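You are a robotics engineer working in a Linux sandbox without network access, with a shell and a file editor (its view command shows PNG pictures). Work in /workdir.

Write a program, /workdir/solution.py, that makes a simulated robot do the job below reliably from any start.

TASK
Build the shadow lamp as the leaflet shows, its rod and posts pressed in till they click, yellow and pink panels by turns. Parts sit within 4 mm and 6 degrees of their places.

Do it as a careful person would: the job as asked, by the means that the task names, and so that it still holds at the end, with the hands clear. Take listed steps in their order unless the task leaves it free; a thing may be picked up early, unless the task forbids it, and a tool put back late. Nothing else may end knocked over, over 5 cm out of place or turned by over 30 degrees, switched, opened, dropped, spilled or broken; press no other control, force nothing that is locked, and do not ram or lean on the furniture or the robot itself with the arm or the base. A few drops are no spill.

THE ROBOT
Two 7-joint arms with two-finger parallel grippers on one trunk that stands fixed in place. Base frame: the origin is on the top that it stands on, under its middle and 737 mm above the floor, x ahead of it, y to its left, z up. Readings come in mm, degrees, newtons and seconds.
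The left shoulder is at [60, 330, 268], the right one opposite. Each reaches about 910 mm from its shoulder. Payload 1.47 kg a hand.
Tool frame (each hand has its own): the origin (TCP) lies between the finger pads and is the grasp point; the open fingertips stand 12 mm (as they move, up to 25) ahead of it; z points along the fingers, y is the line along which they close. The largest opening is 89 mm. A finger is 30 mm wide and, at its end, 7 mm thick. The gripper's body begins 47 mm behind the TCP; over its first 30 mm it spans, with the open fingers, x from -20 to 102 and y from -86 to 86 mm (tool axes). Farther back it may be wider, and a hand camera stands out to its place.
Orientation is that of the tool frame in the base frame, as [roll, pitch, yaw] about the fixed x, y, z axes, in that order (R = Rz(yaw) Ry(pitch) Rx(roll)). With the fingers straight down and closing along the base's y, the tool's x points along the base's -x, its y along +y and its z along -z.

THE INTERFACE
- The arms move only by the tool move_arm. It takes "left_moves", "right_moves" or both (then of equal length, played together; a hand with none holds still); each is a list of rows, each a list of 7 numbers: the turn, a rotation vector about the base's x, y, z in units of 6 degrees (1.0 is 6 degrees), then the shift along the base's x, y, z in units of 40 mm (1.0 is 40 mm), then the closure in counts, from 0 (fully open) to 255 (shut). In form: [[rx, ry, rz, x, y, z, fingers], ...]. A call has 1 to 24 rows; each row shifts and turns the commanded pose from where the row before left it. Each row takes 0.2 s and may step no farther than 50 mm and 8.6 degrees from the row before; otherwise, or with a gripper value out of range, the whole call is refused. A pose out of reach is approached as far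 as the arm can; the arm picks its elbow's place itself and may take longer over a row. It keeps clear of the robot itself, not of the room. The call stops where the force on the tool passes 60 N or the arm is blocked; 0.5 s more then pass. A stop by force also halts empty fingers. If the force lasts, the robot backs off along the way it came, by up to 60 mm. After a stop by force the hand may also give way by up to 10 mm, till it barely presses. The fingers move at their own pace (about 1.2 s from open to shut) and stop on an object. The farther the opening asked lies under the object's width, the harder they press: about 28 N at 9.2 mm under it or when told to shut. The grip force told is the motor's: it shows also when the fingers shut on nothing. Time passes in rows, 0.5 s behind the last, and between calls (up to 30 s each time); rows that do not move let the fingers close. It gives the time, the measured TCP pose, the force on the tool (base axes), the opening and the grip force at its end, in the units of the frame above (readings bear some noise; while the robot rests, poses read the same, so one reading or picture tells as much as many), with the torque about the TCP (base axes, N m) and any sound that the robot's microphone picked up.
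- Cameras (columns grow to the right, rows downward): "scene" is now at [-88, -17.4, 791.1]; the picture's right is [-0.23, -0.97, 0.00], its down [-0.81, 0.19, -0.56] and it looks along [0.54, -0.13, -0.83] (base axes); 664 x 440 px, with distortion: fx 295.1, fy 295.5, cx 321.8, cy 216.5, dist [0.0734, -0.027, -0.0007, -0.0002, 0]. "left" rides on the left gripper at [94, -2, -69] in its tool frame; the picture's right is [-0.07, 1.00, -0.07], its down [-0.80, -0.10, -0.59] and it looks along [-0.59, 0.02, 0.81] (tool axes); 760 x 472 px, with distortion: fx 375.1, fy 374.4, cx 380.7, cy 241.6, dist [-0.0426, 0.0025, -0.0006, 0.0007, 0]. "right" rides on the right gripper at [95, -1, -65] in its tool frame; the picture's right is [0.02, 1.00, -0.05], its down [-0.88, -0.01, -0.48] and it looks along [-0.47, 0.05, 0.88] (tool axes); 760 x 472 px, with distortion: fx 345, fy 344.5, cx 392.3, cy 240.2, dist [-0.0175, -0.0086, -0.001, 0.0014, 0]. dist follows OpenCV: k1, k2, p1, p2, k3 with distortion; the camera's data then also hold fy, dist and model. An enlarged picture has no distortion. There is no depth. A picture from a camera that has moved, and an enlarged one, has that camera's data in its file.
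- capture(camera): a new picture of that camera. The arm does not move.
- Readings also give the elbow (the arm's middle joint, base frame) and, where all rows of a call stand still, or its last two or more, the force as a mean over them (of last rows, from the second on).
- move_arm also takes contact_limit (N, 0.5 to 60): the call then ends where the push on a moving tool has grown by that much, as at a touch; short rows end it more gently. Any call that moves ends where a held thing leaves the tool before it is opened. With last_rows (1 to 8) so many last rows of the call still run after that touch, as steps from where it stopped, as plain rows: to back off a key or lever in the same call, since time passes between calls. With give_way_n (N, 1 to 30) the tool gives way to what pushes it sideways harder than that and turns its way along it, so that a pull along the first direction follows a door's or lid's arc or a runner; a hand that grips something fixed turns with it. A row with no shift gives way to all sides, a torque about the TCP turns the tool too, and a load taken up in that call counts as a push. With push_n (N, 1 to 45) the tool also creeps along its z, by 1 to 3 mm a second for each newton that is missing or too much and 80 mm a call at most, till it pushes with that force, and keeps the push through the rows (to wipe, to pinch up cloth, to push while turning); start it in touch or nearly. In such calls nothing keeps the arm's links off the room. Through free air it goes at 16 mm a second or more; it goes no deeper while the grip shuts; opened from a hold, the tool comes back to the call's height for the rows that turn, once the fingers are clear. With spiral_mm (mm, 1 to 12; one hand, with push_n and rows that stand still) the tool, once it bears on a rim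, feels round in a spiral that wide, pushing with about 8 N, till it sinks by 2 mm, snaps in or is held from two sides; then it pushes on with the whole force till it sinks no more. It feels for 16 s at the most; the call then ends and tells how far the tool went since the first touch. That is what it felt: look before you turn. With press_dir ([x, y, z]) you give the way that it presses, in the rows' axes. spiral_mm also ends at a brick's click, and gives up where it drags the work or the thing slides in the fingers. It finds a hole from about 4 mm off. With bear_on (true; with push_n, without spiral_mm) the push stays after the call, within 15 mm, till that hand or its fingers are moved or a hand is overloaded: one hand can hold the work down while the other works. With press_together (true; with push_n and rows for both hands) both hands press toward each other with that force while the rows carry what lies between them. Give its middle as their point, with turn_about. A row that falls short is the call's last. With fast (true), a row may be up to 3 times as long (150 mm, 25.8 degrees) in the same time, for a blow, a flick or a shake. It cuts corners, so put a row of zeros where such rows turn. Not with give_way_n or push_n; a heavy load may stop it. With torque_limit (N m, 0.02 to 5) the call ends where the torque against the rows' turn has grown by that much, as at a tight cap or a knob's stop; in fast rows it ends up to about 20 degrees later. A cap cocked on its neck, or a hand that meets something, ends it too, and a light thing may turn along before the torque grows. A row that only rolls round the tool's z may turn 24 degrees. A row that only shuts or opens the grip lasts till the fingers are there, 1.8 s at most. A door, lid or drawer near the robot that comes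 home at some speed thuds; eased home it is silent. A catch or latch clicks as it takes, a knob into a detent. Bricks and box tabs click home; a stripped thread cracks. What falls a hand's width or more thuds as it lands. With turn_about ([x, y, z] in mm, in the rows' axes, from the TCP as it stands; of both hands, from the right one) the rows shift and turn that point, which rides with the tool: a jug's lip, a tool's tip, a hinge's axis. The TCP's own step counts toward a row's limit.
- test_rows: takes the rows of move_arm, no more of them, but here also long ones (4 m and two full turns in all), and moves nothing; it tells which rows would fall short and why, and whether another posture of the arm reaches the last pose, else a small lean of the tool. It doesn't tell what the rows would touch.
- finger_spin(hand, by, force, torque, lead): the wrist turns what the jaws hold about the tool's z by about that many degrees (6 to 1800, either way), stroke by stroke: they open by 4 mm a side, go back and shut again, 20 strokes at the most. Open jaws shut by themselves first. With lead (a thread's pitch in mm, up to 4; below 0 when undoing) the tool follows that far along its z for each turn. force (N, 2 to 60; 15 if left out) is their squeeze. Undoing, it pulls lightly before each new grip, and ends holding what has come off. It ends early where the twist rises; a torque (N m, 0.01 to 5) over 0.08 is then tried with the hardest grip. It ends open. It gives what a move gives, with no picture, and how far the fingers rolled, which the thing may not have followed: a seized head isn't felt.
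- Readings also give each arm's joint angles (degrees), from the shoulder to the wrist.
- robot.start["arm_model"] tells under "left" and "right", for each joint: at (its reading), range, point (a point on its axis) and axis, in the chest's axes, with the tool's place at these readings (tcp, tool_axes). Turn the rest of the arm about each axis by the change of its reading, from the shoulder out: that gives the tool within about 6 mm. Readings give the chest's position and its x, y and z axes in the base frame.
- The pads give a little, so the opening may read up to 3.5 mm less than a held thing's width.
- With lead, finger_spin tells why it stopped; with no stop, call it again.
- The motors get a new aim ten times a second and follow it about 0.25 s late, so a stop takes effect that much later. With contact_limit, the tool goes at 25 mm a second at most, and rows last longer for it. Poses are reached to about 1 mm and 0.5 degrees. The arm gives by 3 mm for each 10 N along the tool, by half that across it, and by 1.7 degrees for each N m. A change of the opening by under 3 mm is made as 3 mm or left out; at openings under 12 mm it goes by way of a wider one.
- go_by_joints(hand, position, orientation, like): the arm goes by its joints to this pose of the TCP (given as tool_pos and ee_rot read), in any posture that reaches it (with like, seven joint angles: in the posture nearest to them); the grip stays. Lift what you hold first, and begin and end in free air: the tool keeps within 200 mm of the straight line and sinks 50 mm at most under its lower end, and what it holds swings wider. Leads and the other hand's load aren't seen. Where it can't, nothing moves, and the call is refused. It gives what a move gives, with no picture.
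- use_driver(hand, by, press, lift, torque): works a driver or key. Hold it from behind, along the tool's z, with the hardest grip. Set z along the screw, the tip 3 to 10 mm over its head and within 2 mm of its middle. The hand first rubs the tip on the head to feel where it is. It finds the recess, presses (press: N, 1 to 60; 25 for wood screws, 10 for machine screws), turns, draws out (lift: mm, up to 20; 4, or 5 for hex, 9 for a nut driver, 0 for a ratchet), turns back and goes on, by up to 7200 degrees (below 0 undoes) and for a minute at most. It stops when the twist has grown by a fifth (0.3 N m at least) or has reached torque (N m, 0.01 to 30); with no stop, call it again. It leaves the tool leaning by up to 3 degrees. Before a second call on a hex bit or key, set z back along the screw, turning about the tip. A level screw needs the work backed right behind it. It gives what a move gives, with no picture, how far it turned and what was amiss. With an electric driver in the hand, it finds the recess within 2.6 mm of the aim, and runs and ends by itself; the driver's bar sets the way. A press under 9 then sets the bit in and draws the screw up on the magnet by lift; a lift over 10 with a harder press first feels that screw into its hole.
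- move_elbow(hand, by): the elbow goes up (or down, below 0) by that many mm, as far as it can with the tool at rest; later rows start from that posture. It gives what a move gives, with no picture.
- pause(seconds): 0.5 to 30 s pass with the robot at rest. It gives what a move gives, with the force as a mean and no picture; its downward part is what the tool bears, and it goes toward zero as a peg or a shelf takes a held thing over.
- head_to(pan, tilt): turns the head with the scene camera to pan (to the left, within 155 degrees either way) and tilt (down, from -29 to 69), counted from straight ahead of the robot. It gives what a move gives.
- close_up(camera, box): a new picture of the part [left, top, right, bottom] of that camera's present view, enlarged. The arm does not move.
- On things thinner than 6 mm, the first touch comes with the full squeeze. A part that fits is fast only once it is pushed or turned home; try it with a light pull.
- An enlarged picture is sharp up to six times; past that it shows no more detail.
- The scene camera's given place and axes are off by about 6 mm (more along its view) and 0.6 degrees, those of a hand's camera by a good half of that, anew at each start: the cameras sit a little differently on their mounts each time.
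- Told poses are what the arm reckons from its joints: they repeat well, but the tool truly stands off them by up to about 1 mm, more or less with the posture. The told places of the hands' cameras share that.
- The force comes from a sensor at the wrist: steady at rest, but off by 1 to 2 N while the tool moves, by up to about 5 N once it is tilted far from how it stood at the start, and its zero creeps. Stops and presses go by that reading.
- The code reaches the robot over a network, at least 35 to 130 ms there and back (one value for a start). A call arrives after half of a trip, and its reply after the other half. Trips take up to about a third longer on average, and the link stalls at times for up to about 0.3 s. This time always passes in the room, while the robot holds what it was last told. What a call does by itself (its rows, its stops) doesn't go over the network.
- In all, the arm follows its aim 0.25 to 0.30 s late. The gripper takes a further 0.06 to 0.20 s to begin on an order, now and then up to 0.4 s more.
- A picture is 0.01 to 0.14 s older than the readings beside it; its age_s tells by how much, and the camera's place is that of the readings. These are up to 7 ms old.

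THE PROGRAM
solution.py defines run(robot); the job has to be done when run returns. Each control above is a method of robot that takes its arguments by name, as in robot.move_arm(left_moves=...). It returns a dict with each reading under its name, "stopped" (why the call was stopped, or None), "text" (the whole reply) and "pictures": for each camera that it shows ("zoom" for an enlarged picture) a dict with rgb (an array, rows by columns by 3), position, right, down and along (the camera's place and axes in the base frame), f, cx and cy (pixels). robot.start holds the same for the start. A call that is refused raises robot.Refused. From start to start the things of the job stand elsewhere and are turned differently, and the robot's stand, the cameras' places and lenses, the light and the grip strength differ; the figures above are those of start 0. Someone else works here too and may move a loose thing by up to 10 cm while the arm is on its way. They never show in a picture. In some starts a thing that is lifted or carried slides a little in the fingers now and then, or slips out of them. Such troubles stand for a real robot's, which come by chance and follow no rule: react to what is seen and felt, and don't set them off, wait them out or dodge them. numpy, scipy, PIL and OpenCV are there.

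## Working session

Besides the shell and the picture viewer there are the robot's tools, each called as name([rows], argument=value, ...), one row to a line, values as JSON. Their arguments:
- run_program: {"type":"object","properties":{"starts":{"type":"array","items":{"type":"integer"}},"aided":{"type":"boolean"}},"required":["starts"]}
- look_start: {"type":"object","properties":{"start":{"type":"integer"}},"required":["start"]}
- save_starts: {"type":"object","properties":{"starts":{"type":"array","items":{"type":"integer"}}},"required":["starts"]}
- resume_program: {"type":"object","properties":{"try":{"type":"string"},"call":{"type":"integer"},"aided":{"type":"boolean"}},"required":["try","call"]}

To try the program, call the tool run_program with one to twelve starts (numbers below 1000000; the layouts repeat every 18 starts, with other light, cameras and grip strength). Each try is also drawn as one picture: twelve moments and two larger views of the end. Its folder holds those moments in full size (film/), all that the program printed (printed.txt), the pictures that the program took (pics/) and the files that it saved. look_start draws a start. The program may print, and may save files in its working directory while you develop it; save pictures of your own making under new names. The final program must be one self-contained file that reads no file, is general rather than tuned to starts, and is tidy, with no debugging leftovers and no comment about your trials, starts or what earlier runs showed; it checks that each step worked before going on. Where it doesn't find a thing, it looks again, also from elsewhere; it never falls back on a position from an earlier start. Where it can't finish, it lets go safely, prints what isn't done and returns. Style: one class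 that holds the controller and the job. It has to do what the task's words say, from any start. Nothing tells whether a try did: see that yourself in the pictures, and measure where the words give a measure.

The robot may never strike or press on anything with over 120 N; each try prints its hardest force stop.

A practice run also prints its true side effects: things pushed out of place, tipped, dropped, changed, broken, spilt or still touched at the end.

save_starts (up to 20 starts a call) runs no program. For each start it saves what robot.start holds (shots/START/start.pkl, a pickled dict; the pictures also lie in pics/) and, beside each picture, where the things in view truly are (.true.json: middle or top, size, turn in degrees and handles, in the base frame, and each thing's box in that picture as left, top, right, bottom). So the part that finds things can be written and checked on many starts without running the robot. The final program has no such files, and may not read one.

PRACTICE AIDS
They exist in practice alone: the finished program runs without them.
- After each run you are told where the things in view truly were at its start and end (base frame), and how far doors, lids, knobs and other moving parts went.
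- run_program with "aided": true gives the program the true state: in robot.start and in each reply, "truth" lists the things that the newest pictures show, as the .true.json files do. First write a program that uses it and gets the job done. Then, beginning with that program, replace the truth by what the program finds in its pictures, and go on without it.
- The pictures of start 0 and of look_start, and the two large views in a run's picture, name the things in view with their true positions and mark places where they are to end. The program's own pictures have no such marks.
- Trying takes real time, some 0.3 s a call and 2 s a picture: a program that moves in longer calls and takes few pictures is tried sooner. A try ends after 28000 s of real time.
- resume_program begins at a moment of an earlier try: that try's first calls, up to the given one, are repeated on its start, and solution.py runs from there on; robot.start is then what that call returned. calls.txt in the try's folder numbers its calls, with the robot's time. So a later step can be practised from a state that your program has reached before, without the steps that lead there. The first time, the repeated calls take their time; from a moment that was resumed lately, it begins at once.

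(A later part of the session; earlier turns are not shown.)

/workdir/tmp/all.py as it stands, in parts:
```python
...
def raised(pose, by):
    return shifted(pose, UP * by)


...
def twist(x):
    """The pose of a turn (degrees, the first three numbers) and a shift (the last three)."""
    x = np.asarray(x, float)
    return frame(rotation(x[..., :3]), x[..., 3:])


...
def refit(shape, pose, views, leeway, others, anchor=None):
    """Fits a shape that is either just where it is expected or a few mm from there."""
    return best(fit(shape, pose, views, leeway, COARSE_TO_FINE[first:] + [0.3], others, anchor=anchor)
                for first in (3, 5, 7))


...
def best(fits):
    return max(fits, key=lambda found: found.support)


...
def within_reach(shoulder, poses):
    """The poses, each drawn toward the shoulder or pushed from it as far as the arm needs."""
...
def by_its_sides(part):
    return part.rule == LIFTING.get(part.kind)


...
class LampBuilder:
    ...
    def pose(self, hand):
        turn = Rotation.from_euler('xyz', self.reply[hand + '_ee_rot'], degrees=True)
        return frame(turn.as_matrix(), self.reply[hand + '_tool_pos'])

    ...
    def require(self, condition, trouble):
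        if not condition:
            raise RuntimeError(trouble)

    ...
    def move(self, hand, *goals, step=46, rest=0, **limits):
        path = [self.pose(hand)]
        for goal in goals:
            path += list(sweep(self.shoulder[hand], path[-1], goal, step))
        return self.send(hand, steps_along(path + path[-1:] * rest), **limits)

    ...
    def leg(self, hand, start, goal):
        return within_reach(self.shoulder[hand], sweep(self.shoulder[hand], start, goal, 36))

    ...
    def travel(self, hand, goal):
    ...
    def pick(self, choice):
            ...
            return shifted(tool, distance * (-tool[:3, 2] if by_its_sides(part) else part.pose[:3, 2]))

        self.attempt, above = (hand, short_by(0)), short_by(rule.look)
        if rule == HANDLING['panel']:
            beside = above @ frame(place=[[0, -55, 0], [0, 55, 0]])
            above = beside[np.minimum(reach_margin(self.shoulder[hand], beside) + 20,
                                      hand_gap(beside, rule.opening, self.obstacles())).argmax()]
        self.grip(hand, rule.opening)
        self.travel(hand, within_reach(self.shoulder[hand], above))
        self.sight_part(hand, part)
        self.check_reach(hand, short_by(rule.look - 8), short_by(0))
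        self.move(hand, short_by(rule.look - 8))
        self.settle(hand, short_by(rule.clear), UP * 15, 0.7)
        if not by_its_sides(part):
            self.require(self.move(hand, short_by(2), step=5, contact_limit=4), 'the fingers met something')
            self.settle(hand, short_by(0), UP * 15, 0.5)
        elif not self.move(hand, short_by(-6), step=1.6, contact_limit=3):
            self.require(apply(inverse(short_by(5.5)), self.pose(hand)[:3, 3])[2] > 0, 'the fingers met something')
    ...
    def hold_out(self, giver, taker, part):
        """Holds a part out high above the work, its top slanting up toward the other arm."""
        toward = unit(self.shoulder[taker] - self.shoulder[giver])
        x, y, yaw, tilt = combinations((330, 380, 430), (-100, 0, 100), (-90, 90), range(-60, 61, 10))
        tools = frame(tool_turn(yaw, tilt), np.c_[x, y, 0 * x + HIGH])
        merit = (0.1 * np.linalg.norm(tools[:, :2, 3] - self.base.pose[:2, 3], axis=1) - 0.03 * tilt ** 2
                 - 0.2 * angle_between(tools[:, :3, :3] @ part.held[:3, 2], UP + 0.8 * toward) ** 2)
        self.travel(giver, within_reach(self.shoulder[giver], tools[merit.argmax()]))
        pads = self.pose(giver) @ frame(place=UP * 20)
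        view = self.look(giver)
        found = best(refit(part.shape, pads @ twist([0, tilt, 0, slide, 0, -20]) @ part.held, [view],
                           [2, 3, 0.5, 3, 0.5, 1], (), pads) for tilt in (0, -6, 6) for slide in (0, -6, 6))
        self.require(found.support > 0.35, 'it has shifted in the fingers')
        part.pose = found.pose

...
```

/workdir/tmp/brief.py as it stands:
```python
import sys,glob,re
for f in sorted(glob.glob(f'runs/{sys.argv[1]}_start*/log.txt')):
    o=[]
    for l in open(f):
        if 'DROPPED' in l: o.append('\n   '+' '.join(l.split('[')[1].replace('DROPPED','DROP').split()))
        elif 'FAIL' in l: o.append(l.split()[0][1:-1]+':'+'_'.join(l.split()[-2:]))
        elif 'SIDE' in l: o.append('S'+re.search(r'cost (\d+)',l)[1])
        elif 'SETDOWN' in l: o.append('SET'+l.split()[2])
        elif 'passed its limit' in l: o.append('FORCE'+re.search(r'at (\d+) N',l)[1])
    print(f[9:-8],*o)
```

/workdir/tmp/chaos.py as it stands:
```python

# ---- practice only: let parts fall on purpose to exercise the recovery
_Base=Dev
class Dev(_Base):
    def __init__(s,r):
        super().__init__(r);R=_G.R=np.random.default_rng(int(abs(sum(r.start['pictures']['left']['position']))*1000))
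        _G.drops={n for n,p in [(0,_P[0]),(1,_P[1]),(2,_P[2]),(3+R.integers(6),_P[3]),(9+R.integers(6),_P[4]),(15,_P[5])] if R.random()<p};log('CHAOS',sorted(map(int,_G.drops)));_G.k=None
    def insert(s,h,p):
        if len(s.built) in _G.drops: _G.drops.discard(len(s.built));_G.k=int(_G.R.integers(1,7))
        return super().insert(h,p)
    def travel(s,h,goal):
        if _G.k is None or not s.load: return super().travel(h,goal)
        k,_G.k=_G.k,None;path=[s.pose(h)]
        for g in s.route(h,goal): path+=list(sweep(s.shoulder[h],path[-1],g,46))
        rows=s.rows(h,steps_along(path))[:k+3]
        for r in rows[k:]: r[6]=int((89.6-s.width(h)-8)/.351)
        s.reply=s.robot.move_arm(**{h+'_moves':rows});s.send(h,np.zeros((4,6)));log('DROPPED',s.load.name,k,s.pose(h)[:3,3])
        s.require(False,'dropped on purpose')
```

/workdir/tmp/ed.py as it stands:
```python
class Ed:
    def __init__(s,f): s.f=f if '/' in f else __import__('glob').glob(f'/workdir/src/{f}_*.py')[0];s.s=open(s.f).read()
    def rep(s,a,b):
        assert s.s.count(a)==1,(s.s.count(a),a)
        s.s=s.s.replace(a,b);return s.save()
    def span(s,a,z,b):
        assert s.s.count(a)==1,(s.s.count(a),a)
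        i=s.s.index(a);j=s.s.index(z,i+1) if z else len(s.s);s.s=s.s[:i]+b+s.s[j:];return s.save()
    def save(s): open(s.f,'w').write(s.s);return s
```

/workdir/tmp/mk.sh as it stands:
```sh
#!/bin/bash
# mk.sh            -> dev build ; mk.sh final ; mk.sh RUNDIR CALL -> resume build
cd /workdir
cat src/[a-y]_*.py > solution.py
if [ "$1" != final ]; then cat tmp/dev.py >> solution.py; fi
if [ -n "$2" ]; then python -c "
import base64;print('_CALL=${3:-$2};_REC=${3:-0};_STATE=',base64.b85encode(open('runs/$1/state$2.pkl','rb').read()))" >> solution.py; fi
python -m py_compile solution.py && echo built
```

```bash
cd /workdir && python - <<'E'
exec(open('tmp/ed.py').read())
e=Ed('p')
if 'contact_limit=10' not in e.s:
    e.rep('''        self.travel(hand, within_reach(self.shoulder[hand], above))
        self.sight_part''','''        self.travel(hand, within_reach(self.shoulder[hand], raised(above, 100 * by_its_sides(part))))
        if by_its_sides(part):
            self.require(self.move(hand, *self.leg(hand, self.pose(hand), above), rest=1, contact_limit=10),
                         'the hand met something')
        self.sight_part''')
    e.rep('''        found = best(refit(part.shape, pads @ twist([0, tilt, 0, slide, 0, -20]) @ part.held, [view],
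                           [2, 3, 0.5, 3, 0.5, 1], (), pads) for tilt in (0, -6, 6) for slide in (0, -6, 6))
''','''        found = best(refit(part.shape, pads @ twist([2 * roll, tilt, 0, slide, 0, -20]) @ part.held, [view],
                           [2, 3, 0.5, 3, 0.5, 1], (), pads)
                     for roll, tilt, slide in itertools.product((0, -6, 6), repeat=3))
''')
E
for s in 49 51 52 53 55 56 58 50; do echo $s $(grep "sight_part \(ring\|drum\|roof\)" runs/031_start$s/log.txt | sed 's/.*sight_part \(....\) sup \(....\).*tilt/\1 \2/' | tr '\n' ';' | cut -c1-200); done
```

```text
49 ring 0.83 0.2/0;ring 0.84 0.2/0;drum 0.84 0.2/0;
51 ring 0.84 0.8/0;ring 0.83 0.3/0;drum 0.81 0.2/0;
52 ring 0.83 0.6/0;ring 0.84 0.3/0;drum 0.81 0.1/0;drum 0.82 0.1/0;roof 0.67 0.1/0;
53 ring 0.84 0.4/0;ring 0.84 20.0/20;drum 0.83 0.2/0;
55 ring 0.83 0.3/0;ring 0.84 0.3/0;drum 0.83 0.1/0;drum 0.84 0.2/0;roof 0.70 0.1/0;
56 ring 0.84 0.2/0;ring 0.84 0.1/0;drum 0.83 0.2/0;roof 0.70 0.0/0;roof 0.69 0.1/0;
58 ring 0.81 0.4/0;ring 0.82 0.2/0;drum 0.81 0.2/0;roof 0.70 0.0/0;
50 ring 0.83 0.4/0;drum 0.83 0.2/0;drum 0.80 0.2/0;roof 0.66 0.1/0;roof 0.66 0.0/0;
```

```bash
cd /workdir && grep -c "contact_limit=10\|rolls = \|np.inf, part.taken\|repeat=3" src/p_job.py; rm -rf bak/src_032; cp -r src bak/src_032; tmp/mk.sh; echo "_P=[.3,.45,.35,.7,.7,.6]" >> solution.py; cat tmp/chaos.py >> solution.py; python -m py_compile solution.py; df -h /workdir | tail -1
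```

```text
4
built
/dev/vda        252G   11G   71G  14% /
```

run_program(starts=[51,52,53,56,61,62,63,65], aided=true)

```text
start 51: the program ran to its end; ended at 1399 s after 1007 calls; force stops 0; side effects: none; picture: runs/032_start51/film.png
truly, at the start (base frame, mm): white light ring middle [473.0, -116.0, 19.0], turned -105.0 degrees; shadow drum middle [552.0, -11.0, 51.0], turned -162.0 degrees; yellow lamp panel middle [511.0, 155.0, 76.0], turned -129.0 degrees; pink lamp panel middle [520.0, 298.0, 76.0], turned 56.0 degrees; yellow lamp panel middle [638.0, 153.0, 76.0], turned -119.0 degrees; pink lamp panel middle [458.0, 240.0, 76.0], turned -144.0 degrees; yellow lamp panel middle [585.0, 229.0, 76.0], turned -138.0 degrees; pink lamp panel middle [599.0, 59.0, 76.0], turned -146.0 degrees; lamp roof middle [143.0, -150.0, 36.0], turned -29.0 degrees; brass pivot rod middle [338.0, -94.0, 68.0], turned 170.0 degrees; bamboo post middle [245.0, -314.0, 87.0], turned 166.0 degrees; bamboo post middle [288.0, -234.0, 87.0], turned -97.0 degrees; bamboo post middle [327.0, -214.0, 87.0], turned -102.0 degrees; bamboo post middle [233.0, -245.0, 87.0], turned -7.0 degrees; bamboo post middle [258.0, -187.0, 87.0], turned 88.0 degrees; bamboo post middle [308.0, -161.0, 87.0], turned -13.0 degrees
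truly, at the end (base frame, mm): white light ring middle [380.0, 28.0, 42.0], turned -91.0 degrees; shadow drum middle [381.0, 29.0, 111.0], turned -146.0 degrees; yellow lamp panel middle [317.0, 15.0, 88.0], turned 102.0 degrees; pink lamp panel middle [443.0, 43.0, 88.0], turned -78.0 degrees; yellow lamp panel middle [423.0, -19.0, 88.0], turned -137.0 degrees; pink lamp panel middle [360.0, -32.0, 88.0], turned 162.0 degrees; yellow lamp panel middle [401.0, 90.0, 88.0], turned -18.0 degrees; pink lamp panel middle [337.0, 76.0, 88.0], turned -138.0 degrees; lamp roof middle [381.0, 28.0, 191.0], turned -18.0 degrees; brass pivot rod middle [380.0, 29.0, 80.0], turned -174.0 degrees; bamboo post middle [364.0, 101.0, 98.0], turned -134.0 degrees; bamboo post middle [451.0, 6.0, 98.0], turned -78.0 degrees; bamboo post middle [309.0, 51.0, 98.0], turned -72.0 degrees; bamboo post middle [325.0, -21.0, 98.0], turned 6.0 degrees; bamboo post middle [396.0, -44.0, 98.0], turned 101.0 degrees; bamboo post middle [435.0, 79.0, 98.0], turned -30.0 degrees
The lamp is built.
built 16 fails 5 real 1856

start 52: the program ran to its end; ended at 2592 s after 1566 calls; force stops 0; side effects: none; picture: runs/032_start52/film.png
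truly, at the start (base frame, mm): white light ring middle [655.0, 60.0, 18.0], turned 6.0 degrees; shadow drum middle [553.0, 1.0, 50.0], turned -2.0 degrees; yellow lamp panel middle [611.0, 143.0, 76.0], turned -133.0 degrees; pink lamp panel middle [506.0, 242.0, 76.0], turned -135.0 degrees; yellow lamp panel middle [570.0, 165.0, 76.0], turned -129.0 degrees; pink lamp panel middle [608.0, 260.0, 76.0], turned 46.0 degrees; yellow lamp panel middle [568.0, 310.0, 76.0], turned 47.0 degrees; pink lamp panel middle [699.0, 213.0, 76.0], turned -147.0 degrees; lamp roof middle [201.0, -66.0, 35.0], turned -17.0 degrees; brass pivot rod middle [374.0, -96.0, 67.0], turned -128.0 degrees; bamboo post middle [290.0, -267.0, 86.0], turned 116.0 degrees; bamboo post middle [371.0, -210.0, 86.0], turned -28.0 degrees; bamboo post middle [398.0, -177.0, 86.0], turned 14.0 degrees; bamboo post middle [252.0, -250.0, 86.0], turned 151.0 degrees; bamboo post middle [306.0, -162.0, 86.0], turned 133.0 degrees; bamboo post middle [363.0, -118.0, 86.0], turned -161.0 degrees
truly, at the end (base frame, mm): shadow drum middle [417.0, 58.0, 111.0], turned 73.0 degrees; yellow lamp panel middle [355.0, 40.0, 87.0], turned 106.0 degrees; pink lamp panel middle [577.0, 312.0, 34.0], turned 137.0 degrees; yellow lamp panel middle [464.0, 12.0, 87.0], turned -134.0 degrees; pink lamp panel middle [372.0, 103.0, 87.0], turned 46.0 degrees; yellow lamp panel middle [434.0, 120.0, 87.0], turned -14.0 degrees; pink lamp panel middle [402.0, -5.0, 87.0], turned 166.0 degrees; lamp roof middle [201.0, -66.0, 35.0], turned -17.0 degrees; bamboo post middle [490.0, 39.0, 98.0], turned 160.0 degrees; bamboo post middle [398.0, 129.0, 98.0], turned 3.0 degrees; bamboo post middle [346.0, 76.0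, 98.0], turned 44.0 degrees; bamboo post middle [366.0, 4.0, 98.0], turned 30.0 degrees; bamboo post middle [438.0, -15.0, 98.0], turned 133.0 degrees; bamboo post middle [470.0, 111.0, 98.0], turned -148.0 degrees; leaflet middle [213.0, 229.0, 129.0], turned 45.0 degrees
Not done: 1 x pink panel, 1 x roof (no hand can get at it).
built 14 fails 15 real 3361

start 53: the program ran to its end; ended at 1564 s after 970 calls; force stops 0; side effects: sl panel2 was dropped, not set down; picture: runs/032_start53/film.png
truly, at the start (base frame, mm): white light ring middle [684.0, -316.0, 14.0], turned -64.0 degrees; shadow drum middle [619.0, -262.0, 47.0], turned -154.0 degrees; yellow lamp panel middle [834.0, -240.0, 73.0], turned -2.0 degrees; pink lamp panel middle [729.0, -121.0, 73.0], turned 173.0 degrees; yellow lamp panel middle [837.0, -57.0, 73.0], turned -176.0 degrees; pink lamp panel middle [823.0, -155.0, 73.0], turned 167.0 degrees; yellow lamp panel middle [736.0, -237.0, 73.0], turned 178.0 degrees; pink lamp panel middle [755.0, -27.0, 73.0], turned 4.0 degrees; lamp roof middle [280.0, -65.0, 32.0], turned 57.0 degrees; brass pivot rod middle [397.0, -183.0, 65.0], turned 60.0 degrees; bamboo post middle [242.0, -276.0, 84.0], turned -83.0 degrees; bamboo post middle [272.0, -259.0, 84.0], turned -85.0 degrees; bamboo post middle [330.0, -273.0, 84.0], turned 57.0 degrees; bamboo post middle [226.0, -208.0, 84.0], turned -136.0 degrees; bamboo post middle [290.0, -210.0, 84.0], turned 124.0 degrees; bamboo post middle [372.0, -208.0, 84.0], turned -137.0 degrees
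truly, at the end (base frame, mm): white light ring middle [544.0, -124.0, 38.0], turned -58.0 degrees; shadow drum middle [543.0, -124.0, 109.0], turned -127.0 degrees; yellow lamp panel middle [600.0, -159.0, 85.0], turned 58.0 degrees; pink lamp panel middle [729.0, -121.0, 73.0], turned 173.0 degrees; yellow lamp panel middle [846.0, -82.0, 6.0], turned 86.0 degrees; pink lamp panel middle [823.0, -155.0, 73.0], turned 167.0 degrees; yellow lamp panel middle [546.0, -58.0, 85.0], turned 178.0 degrees; pink lamp panel middle [752.0, -26.0, 73.0], turned 4.0 degrees; lamp roof middle [281.0, -65.0, 32.0], turned 57.0 degrees; brass pivot rod middle [543.0, -124.0, 77.0], turned 45.0 degrees; bamboo post middle [584.0, -59.0, 96.0], turned -46.0 degrees; bamboo post middle [503.0, -189.0, 96.0], turned -99.0 degrees; bamboo post middle [507.0, -57.0, 96.0], turned 71.0 degrees; bamboo post middle [467.0, -122.0, 96.0], turned -120.0 degrees; bamboo post middle [580.0, -191.0, 96.0], turned 110.0 degrees; bamboo post middle [620.0, -126.0, 96.0], turned -137.0 degrees
Not done: 1 x yellow panel, 3 x pink panel, 1 x roof (it was not found).
built 11 fails 11 real 1924

start 56: the program ran to its end; ended at 863 s after 438 calls; force stops 0; side effects: none; picture: runs/032_start56/film.png
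truly, at the start (base frame, mm): white light ring middle [486.0, -297.0, 14.0], turned 109.0 degrees; shadow drum middle [608.0, -259.0, 46.0], turned 18.0 degrees; yellow lamp panel middle [699.0, -28.0, 71.0], turned -178.0 degrees; pink lamp panel middle [702.0, -124.0, 71.0], turned -178.0 degrees; yellow lamp panel middle [706.0, -219.0, 71.0], turned -178.0 degrees; pink lamp panel middle [783.0, -36.0, 71.0], turned -174.0 degrees; yellow lamp panel middle [790.0, -99.0, 71.0], turned -161.0 degrees; pink lamp panel middle [787.0, -236.0, 71.0], turned -170.0 degrees; lamp roof middle [244.0, -107.0, 31.0], turned -108.0 degrees; brass pivot rod middle [368.0, -175.0, 63.0], turned -121.0 degrees; bamboo post middle [223.0, -292.0, 82.0], turned -21.0 degrees; bamboo post middle [250.0, -291.0, 82.0], turned 77.0 degrees; bamboo post middle [330.0, -254.0, 82.0], turned -139.0 degrees; bamboo post middle [216.0, -206.0, 82.0], turned -122.0 degrees; bamboo post middle [247.0, -219.0, 82.0], turned -178.0 degrees; bamboo post middle [354.0, -203.0, 82.0], turned -13.0 degrees
truly, at the end (base frame, mm): white light ring middle [486.0, -297.0, 14.0], turned 109.0 degrees; shadow drum middle [608.0, -259.0, 46.0], turned 18.0 degrees; yellow lamp panel middle [699.0, -28.0, 71.0], turned -178.0 degrees; pink lamp panel middle [702.0, -124.0, 71.0], turned -178.0 degrees; yellow lamp panel middle [706.0, -219.0, 71.0], turned -178.0 degrees; pink lamp panel middle [783.0, -36.0, 71.0], turned -174.0 degrees; yellow lamp panel middle [790.0, -99.0, 71.0], turned -161.0 degrees; pink lamp panel middle [787.0, -236.0, 71.0], turned -170.0 degrees; lamp roof middle [244.0, -107.0, 31.0], turned -108.0 degrees; brass pivot rod middle [373.0, -242.0, 6.0], turned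 -178.0 degrees; bamboo post middle [223.0, -292.0, 82.0], turned -21.0 degrees; bamboo post middle [250.0, -291.0, 82.0], turned 77.0 degrees; bamboo post middle [330.0, -254.0, 82.0], turned -139.0 degrees; bamboo post middle [216.0, -206.0, 82.0], turned -122.0 degrees; bamboo post middle [247.0, -219.0, 82.0], turned -178.0 degrees; bamboo post middle [354.0, -203.0, 82.0], turned -13.0 degrees
Not done: 1 x rod, 1 x ring, 1 x drum, 6 x post, 3 x yellow panel, 3 x pink panel, 1 x roof (it was not found).
built 0 fails 9 real 996

start 61: the program ran to its end; ended at 1204 s after 932 calls; force stops 0; side effects: none; picture: runs/032_start61/film.png
truly, at the start (base frame, mm): white light ring middle [465.0, -112.0, 22.0], turned -106.0 degrees; shadow drum middle [552.0, -13.0, 55.0], turned -123.0 degrees; yellow lamp panel middle [474.0, 275.0, 81.0], turned -147.0 degrees; pink lamp panel middle [574.0, 185.0, 81.0], turned -144.0 degrees; yellow lamp panel middle [628.0, 150.0, 81.0], turned -134.0 degrees; pink lamp panel middle [557.0, 337.0, 81.0], turned -142.0 degrees; yellow lamp panel middle [695.0, 205.0, 81.0], turned -139.0 degrees; pink lamp panel middle [651.0, 250.0, 81.0], turned -130.0 degrees; lamp roof middle [158.0, -110.0, 39.0], turned 96.0 degrees; brass pivot rod middle [349.0, -61.0, 72.0], turned -42.0 degrees; bamboo post middle [253.0, -261.0, 92.0], turned 135.0 degrees; bamboo post middle [326.0, -184.0, 92.0], turned 52.0 degrees; bamboo post middle [371.0, -167.0, 92.0], turned -172.0 degrees; bamboo post middle [225.0, -231.0, 92.0], turned 80.0 degrees; bamboo post middle [292.0, -151.0, 92.0], turned -114.0 degrees; bamboo post middle [352.0, -109.0, 92.0], turned -38.0 degrees
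truly, at the end (base frame, mm): white light ring middle [408.0, 72.0, 45.0], turned -98.0 degrees; shadow drum middle [409.0, 72.0, 117.0], turned -128.0 degrees; yellow lamp panel middle [431.0, 138.0, 93.0], turned 162.0 degrees; pink lamp panel middle [472.0, 86.0, 93.0], turned 102.0 degrees; yellow lamp panel middle [344.0, 58.0, 93.0], turned -78.0 degrees; pink lamp panel middle [388.0, 7.0, 93.0], turned 162.0 degrees; yellow lamp panel middle [453.0, 22.0, 93.0], turned -138.0 degrees; pink lamp panel middle [364.0, 122.0, 93.0], turned -138.0 degrees; lamp roof middle [410.0, 72.0, 199.0], turned 102.0 degrees; brass pivot rod middle [409.0, 72.0, 84.0], turned -26.0 degrees; bamboo post middle [466.0, 124.0, 104.0], turned 164.0 degrees; bamboo post middle [393.0, 148.0, 104.0], turned -122.0 degrees; bamboo post middle [336.0, 96.0, 104.0], turned -141.0 degrees; bamboo post middle [425.0, -3.0, 104.0], turned 97.0 degrees; bamboo post middle [352.0, 21.0, 104.0], turned -97.0 degrees; bamboo post middle [482.0, 49.0, 104.0], turned -6.0 degrees
The lamp is built.
built 16 fails 3 real 1617

start 62: the program ran to its end; ended at 1320 s after 984 calls; force stops 0; side effects: none; picture: runs/032_start62/film.png
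truly, at the start (base frame, mm): white light ring middle [510.0, -91.0, 23.0], turned 103.0 degrees; shadow drum middle [576.0, 54.0, 56.0], turned 99.0 degrees; yellow lamp panel middle [461.0, 295.0, 82.0], turned -145.0 degrees; pink lamp panel middle [555.0, 211.0, 82.0], turned -132.0 degrees; yellow lamp panel middle [545.0, 326.0, 82.0], turned 50.0 degrees; pink lamp panel middle [643.0, 133.0, 82.0], turned 33.0 degrees; yellow lamp panel middle [671.0, 218.0, 82.0], turned -144.0 degrees; pink lamp panel middle [644.0, 265.0, 82.0], turned -131.0 degrees; lamp roof middle [237.0, -117.0, 41.0], turned -18.0 degrees; brass pivot rod middle [342.0, -75.0, 74.0], turned -19.0 degrees; bamboo post middle [334.0, -267.0, 93.0], turned -69.0 degrees; bamboo post middle [335.0, -207.0, 93.0], turned -27.0 degrees; bamboo post middle [397.0, -143.0, 93.0], turned 143.0 degrees; bamboo post middle [277.0, -211.0, 93.0], turned 82.0 degrees; bamboo post middle [299.0, -187.0, 93.0], turned -1.0 degrees; bamboo post middle [343.0, -115.0, 93.0], turned -19.0 degrees
truly, at the end (base frame, mm): white light ring middle [415.0, 72.0, 47.0], turned 121.0 degrees; shadow drum middle [415.0, 72.0, 119.0], turned 99.0 degrees; yellow lamp panel middle [429.0, 137.0, 94.0], turned 167.0 degrees; pink lamp panel middle [479.0, 91.0, 94.0], turned 107.0 degrees; yellow lamp panel middle [464.0, 26.0, 94.0], turned 47.0 degrees; pink lamp panel middle [399.0, 6.0, 94.0], turned -13.0 degrees; yellow lamp panel middle [350.0, 52.0, 94.0], turned 107.0 degrees; pink lamp panel middle [365.0, 117.0, 94.0], turned -133.0 degrees; lamp roof middle [415.0, 72.0, 201.0], turned 47.0 degrees; brass pivot rod middle [415.0, 71.0, 86.0], turned -25.0 degrees; bamboo post middle [339.0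, 89.0, 105.0], turned -3.0 degrees; bamboo post middle [362.0, 15.0, 105.0], turned -13.0 degrees; bamboo post middle [467.0, 128.0, 105.0], turned 172.0 degrees; bamboo post middle [392.0, 145.0, 105.0], turned 96.0 degrees; bamboo post middle [437.0, -3.0, 105.0], turned -18.0 degrees; bamboo post middle [490.0, 54.0, 105.0], turned 10.0 degrees
The lamp is built.
built 16 fails 4 real 1714

start 63: the program ran to its end; ended at 1366 s after 885 calls; force stops 0; side effects: sl post1 on the floor; picture: runs/032_start63/film.png
truly, at the start (base frame, mm): white light ring middle [440.0, -177.0, 21.0], turned 112.0 degrees; shadow drum middle [547.0, 1.0, 55.0], turned 11.0 degrees; yellow lamp panel middle [475.0, 234.0, 81.0], turned -127.0 degrees; pink lamp panel middle [545.0, 147.0, 81.0], turned -113.0 degrees; yellow lamp panel middle [676.0, 185.0, 81.0], turned 49.0 degrees; pink lamp panel middle [522.0, 340.0, 81.0], turned -141.0 degrees; yellow lamp panel middle [610.0, 137.0, 81.0], turned -135.0 degrees; pink lamp panel middle [598.0, 269.0, 81.0], turned 45.0 degrees; lamp roof middle [196.0, -146.0, 39.0], turned -120.0 degrees; brass pivot rod middle [335.0, -127.0, 72.0], turned -15.0 degrees; bamboo post middle [305.0, -311.0, 92.0], turned -41.0 degrees; bamboo post middle [368.0, -259.0, 92.0], turned -134.0 degrees; bamboo post middle [385.0, -230.0, 92.0], turned 80.0 degrees; bamboo post middle [273.0, -250.0, 92.0], turned 65.0 degrees; bamboo post middle [325.0, -210.0, 92.0], turned -145.0 degrees; bamboo post middle [320.0, -172.0, 92.0], turned 63.0 degrees
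truly, at the end (base frame, mm): white light ring middle [397.0, 31.0, 45.0], turned 171.0 degrees; shadow drum middle [397.0, 31.0, 117.0], turned -4.0 degrees; yellow lamp panel middle [475.0, 234.0, 81.0], turned -127.0 degrees; pink lamp panel middle [545.0, 147.0, 81.0], turned -113.0 degrees; yellow lamp panel middle [676.0, 185.0, 81.0], turned 49.0 degrees; pink lamp panel middle [522.0, 340.0, 81.0], turned -141.0 degrees; yellow lamp panel middle [610.0, 137.0, 81.0], turned -135.0 degrees; pink lamp panel middle [598.0, 269.0, 81.0], turned 45.0 degrees; lamp roof middle [196.0, -146.0, 39.0], turned -120.0 degrees; bamboo post middle [473.0, 16.0, 104.0], turned -11.0 degrees; bamboo post middle [572.0, -356.0, -727.0], turned 28.0 degrees; bamboo post middle [321.0, 46.0, 104.0], turned 111.0 degrees; bamboo post middle [422.0, -42.0, 104.0], turned 82.0 degrees; bamboo post middle [448.0, 90.0, 104.0], turned -113.0 degrees; bamboo post middle [346.0, -28.0, 104.0], turned 79.0 degrees; leaflet middle [219.0, 230.0, 131.0], turned 50.0 degrees
Not done: 1 x post, 3 x yellow panel, 3 x pink panel, 1 x roof (it was not found).
built 8 fails 10 real 1702

start 65: the program ran to its end; ended at 1149 s after 655 calls; force stops 0; side effects: none; picture: runs/032_start65/film.png
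truly, at the start (base frame, mm): white light ring middle [674.0, 345.0, 16.0], turned -81.0 degrees; shadow drum middle [648.0, 115.0, 48.0], turned 148.0 degrees; yellow lamp panel middle [450.0, 457.0, 74.0], turned 95.0 degrees; pink lamp panel middle [497.0, 359.0, 74.0], turned -106.0 degrees; yellow lamp panel middle [604.0, 455.0, 74.0], turned -110.0 degrees; pink lamp panel middle [399.0, 376.0, 74.0], turned 98.0 degrees; yellow lamp panel middle [544.0, 447.0, 74.0], turned -91.0 degrees; pink lamp panel middle [596.0, 346.0, 74.0], turned -83.0 degrees; lamp roof middle [397.0, -152.0, 33.0], turned 106.0 degrees; brass pivot rod middle [514.0, 21.0, 66.0], turned 160.0 degrees; bamboo post middle [602.0, -179.0, 84.0], turned -112.0 degrees; bamboo post middle [605.0, -117.0, 84.0], turned 137.0 degrees; bamboo post middle [593.0, -33.0, 84.0], turned 7.0 degrees; bamboo post middle [523.0, -149.0, 84.0], turned 18.0 degrees; bamboo post middle [557.0, -67.0, 84.0], turned -125.0 degrees; bamboo post middle [539.0, -42.0, 84.0], turned 31.0 degrees
truly, at the end (base frame, mm): white light ring middle [485.0, 167.0, 39.0], turned -100.0 degrees; shadow drum middle [727.0, 102.0, 36.0], turned 74.0 degrees; yellow lamp panel middle [450.0, 457.0, 74.0], turned 95.0 degrees; pink lamp panel middle [497.0, 359.0, 74.0], turned -106.0 degrees; yellow lamp panel middle [604.0, 455.0, 74.0], turned -110.0 degrees; pink lamp panel middle [399.0, 376.0, 74.0], turned 98.0 degrees; yellow lamp panel middle [544.0, 447.0, 74.0], turned -91.0 degrees; pink lamp panel middle [596.0, 346.0, 74.0], turned -83.0 degrees; lamp roof middle [397.0, -152.0, 33.0], turned 106.0 degrees; brass pivot rod middle [484.0, 166.0, 77.0], turned 179.0 degrees; bamboo post middle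 [602.0, -179.0, 84.0], turned -112.0 degrees; bamboo post middle [605.0, -117.0, 84.0], turned 137.0 degrees; bamboo post middle [593.0, -33.0, 84.0], turned 7.0 degrees; bamboo post middle [523.0, -149.0, 84.0], turned 18.0 degrees; bamboo post middle [557.0, -67.0, 84.0], turned -125.0 degrees; bamboo post middle [539.0, -42.0, 84.0], turned 31.0 degrees
Not done: 1 x drum, 6 x post, 3 x yellow panel, 3 x pink panel, 1 x roof (it was not found).
built 2 fails 11 real 1345
```

```bash
cd /workdir && python tmp/brief.py $(ls runs | tail -1 | cut -c1-3) | cut -c1-260
```

```text
start51 
   127] DROP ring 4 127:on_purpose 
   383] DROP post 2 383:on_purpose 
   591] DROP yellow panel 5 591:on_purpose S10 839:not_found S182 958:reach_there
start52 
   90] DROP rod 5 90:on_purpose S65 206:its_place S393 
   350] DROP ring 5 350:on_purpose 
   443] DROP drum 5 443:on_purpose 
   738] DROP post 3 738:on_purpose S29 
   1070] DROP pink panel 1 1070:on_purpose 1162:at_it 1216:at_it 1278:at_it 1336:at_it 1396:at_it 1454:at_it 1508:at_it 1564:at_it 1564:at_it
start53 
   124] DROP ring 4 124:on_purpose 
   472] DROP post 6 472:on_purpose 
   651] DROP yellow panel 5 651:on_purpose 693:not_found 736:not_found 781:not_found 826:not_found 869:not_found 925:not_found 968:not_found 968:not_found
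start56 
   91] DROP rod 3 91:on_purpose 137:not_found 180:not_found 227:not_found 272:not_found 319:not_found S295 391:met_something 436:not_found 436:not_found
start61 
   126] DROP ring 5 126:on_purpose 
   494] DROP post 1 494:on_purpose S48 
   837] DROP roof 1 837:on_purpose
start62 
   89] DROP rod 1 89:on_purpose 
   190] DROP ring 4 190:on_purpose 
   454] DROP post 3 454:on_purpose S28 
   828] DROP pink panel 3 828:on_purpose
start63 
   133] DROP ring 1 133:on_purpose 
   504] DROP post 1 504:on_purpose 548:not_found 607:not_found 680:not_found 722:not_found 765:not_found 825:not_found 883:not_found 883:not_found
start65 
   91] DROP rod 4 91:on_purpose S151 203:its_place 
   339] DROP drum 5 339:on_purpose 387:not_found 428:not_found 471:not_found 516:not_found 561:not_found 608:not_found 653:not_found 653:not_found
```

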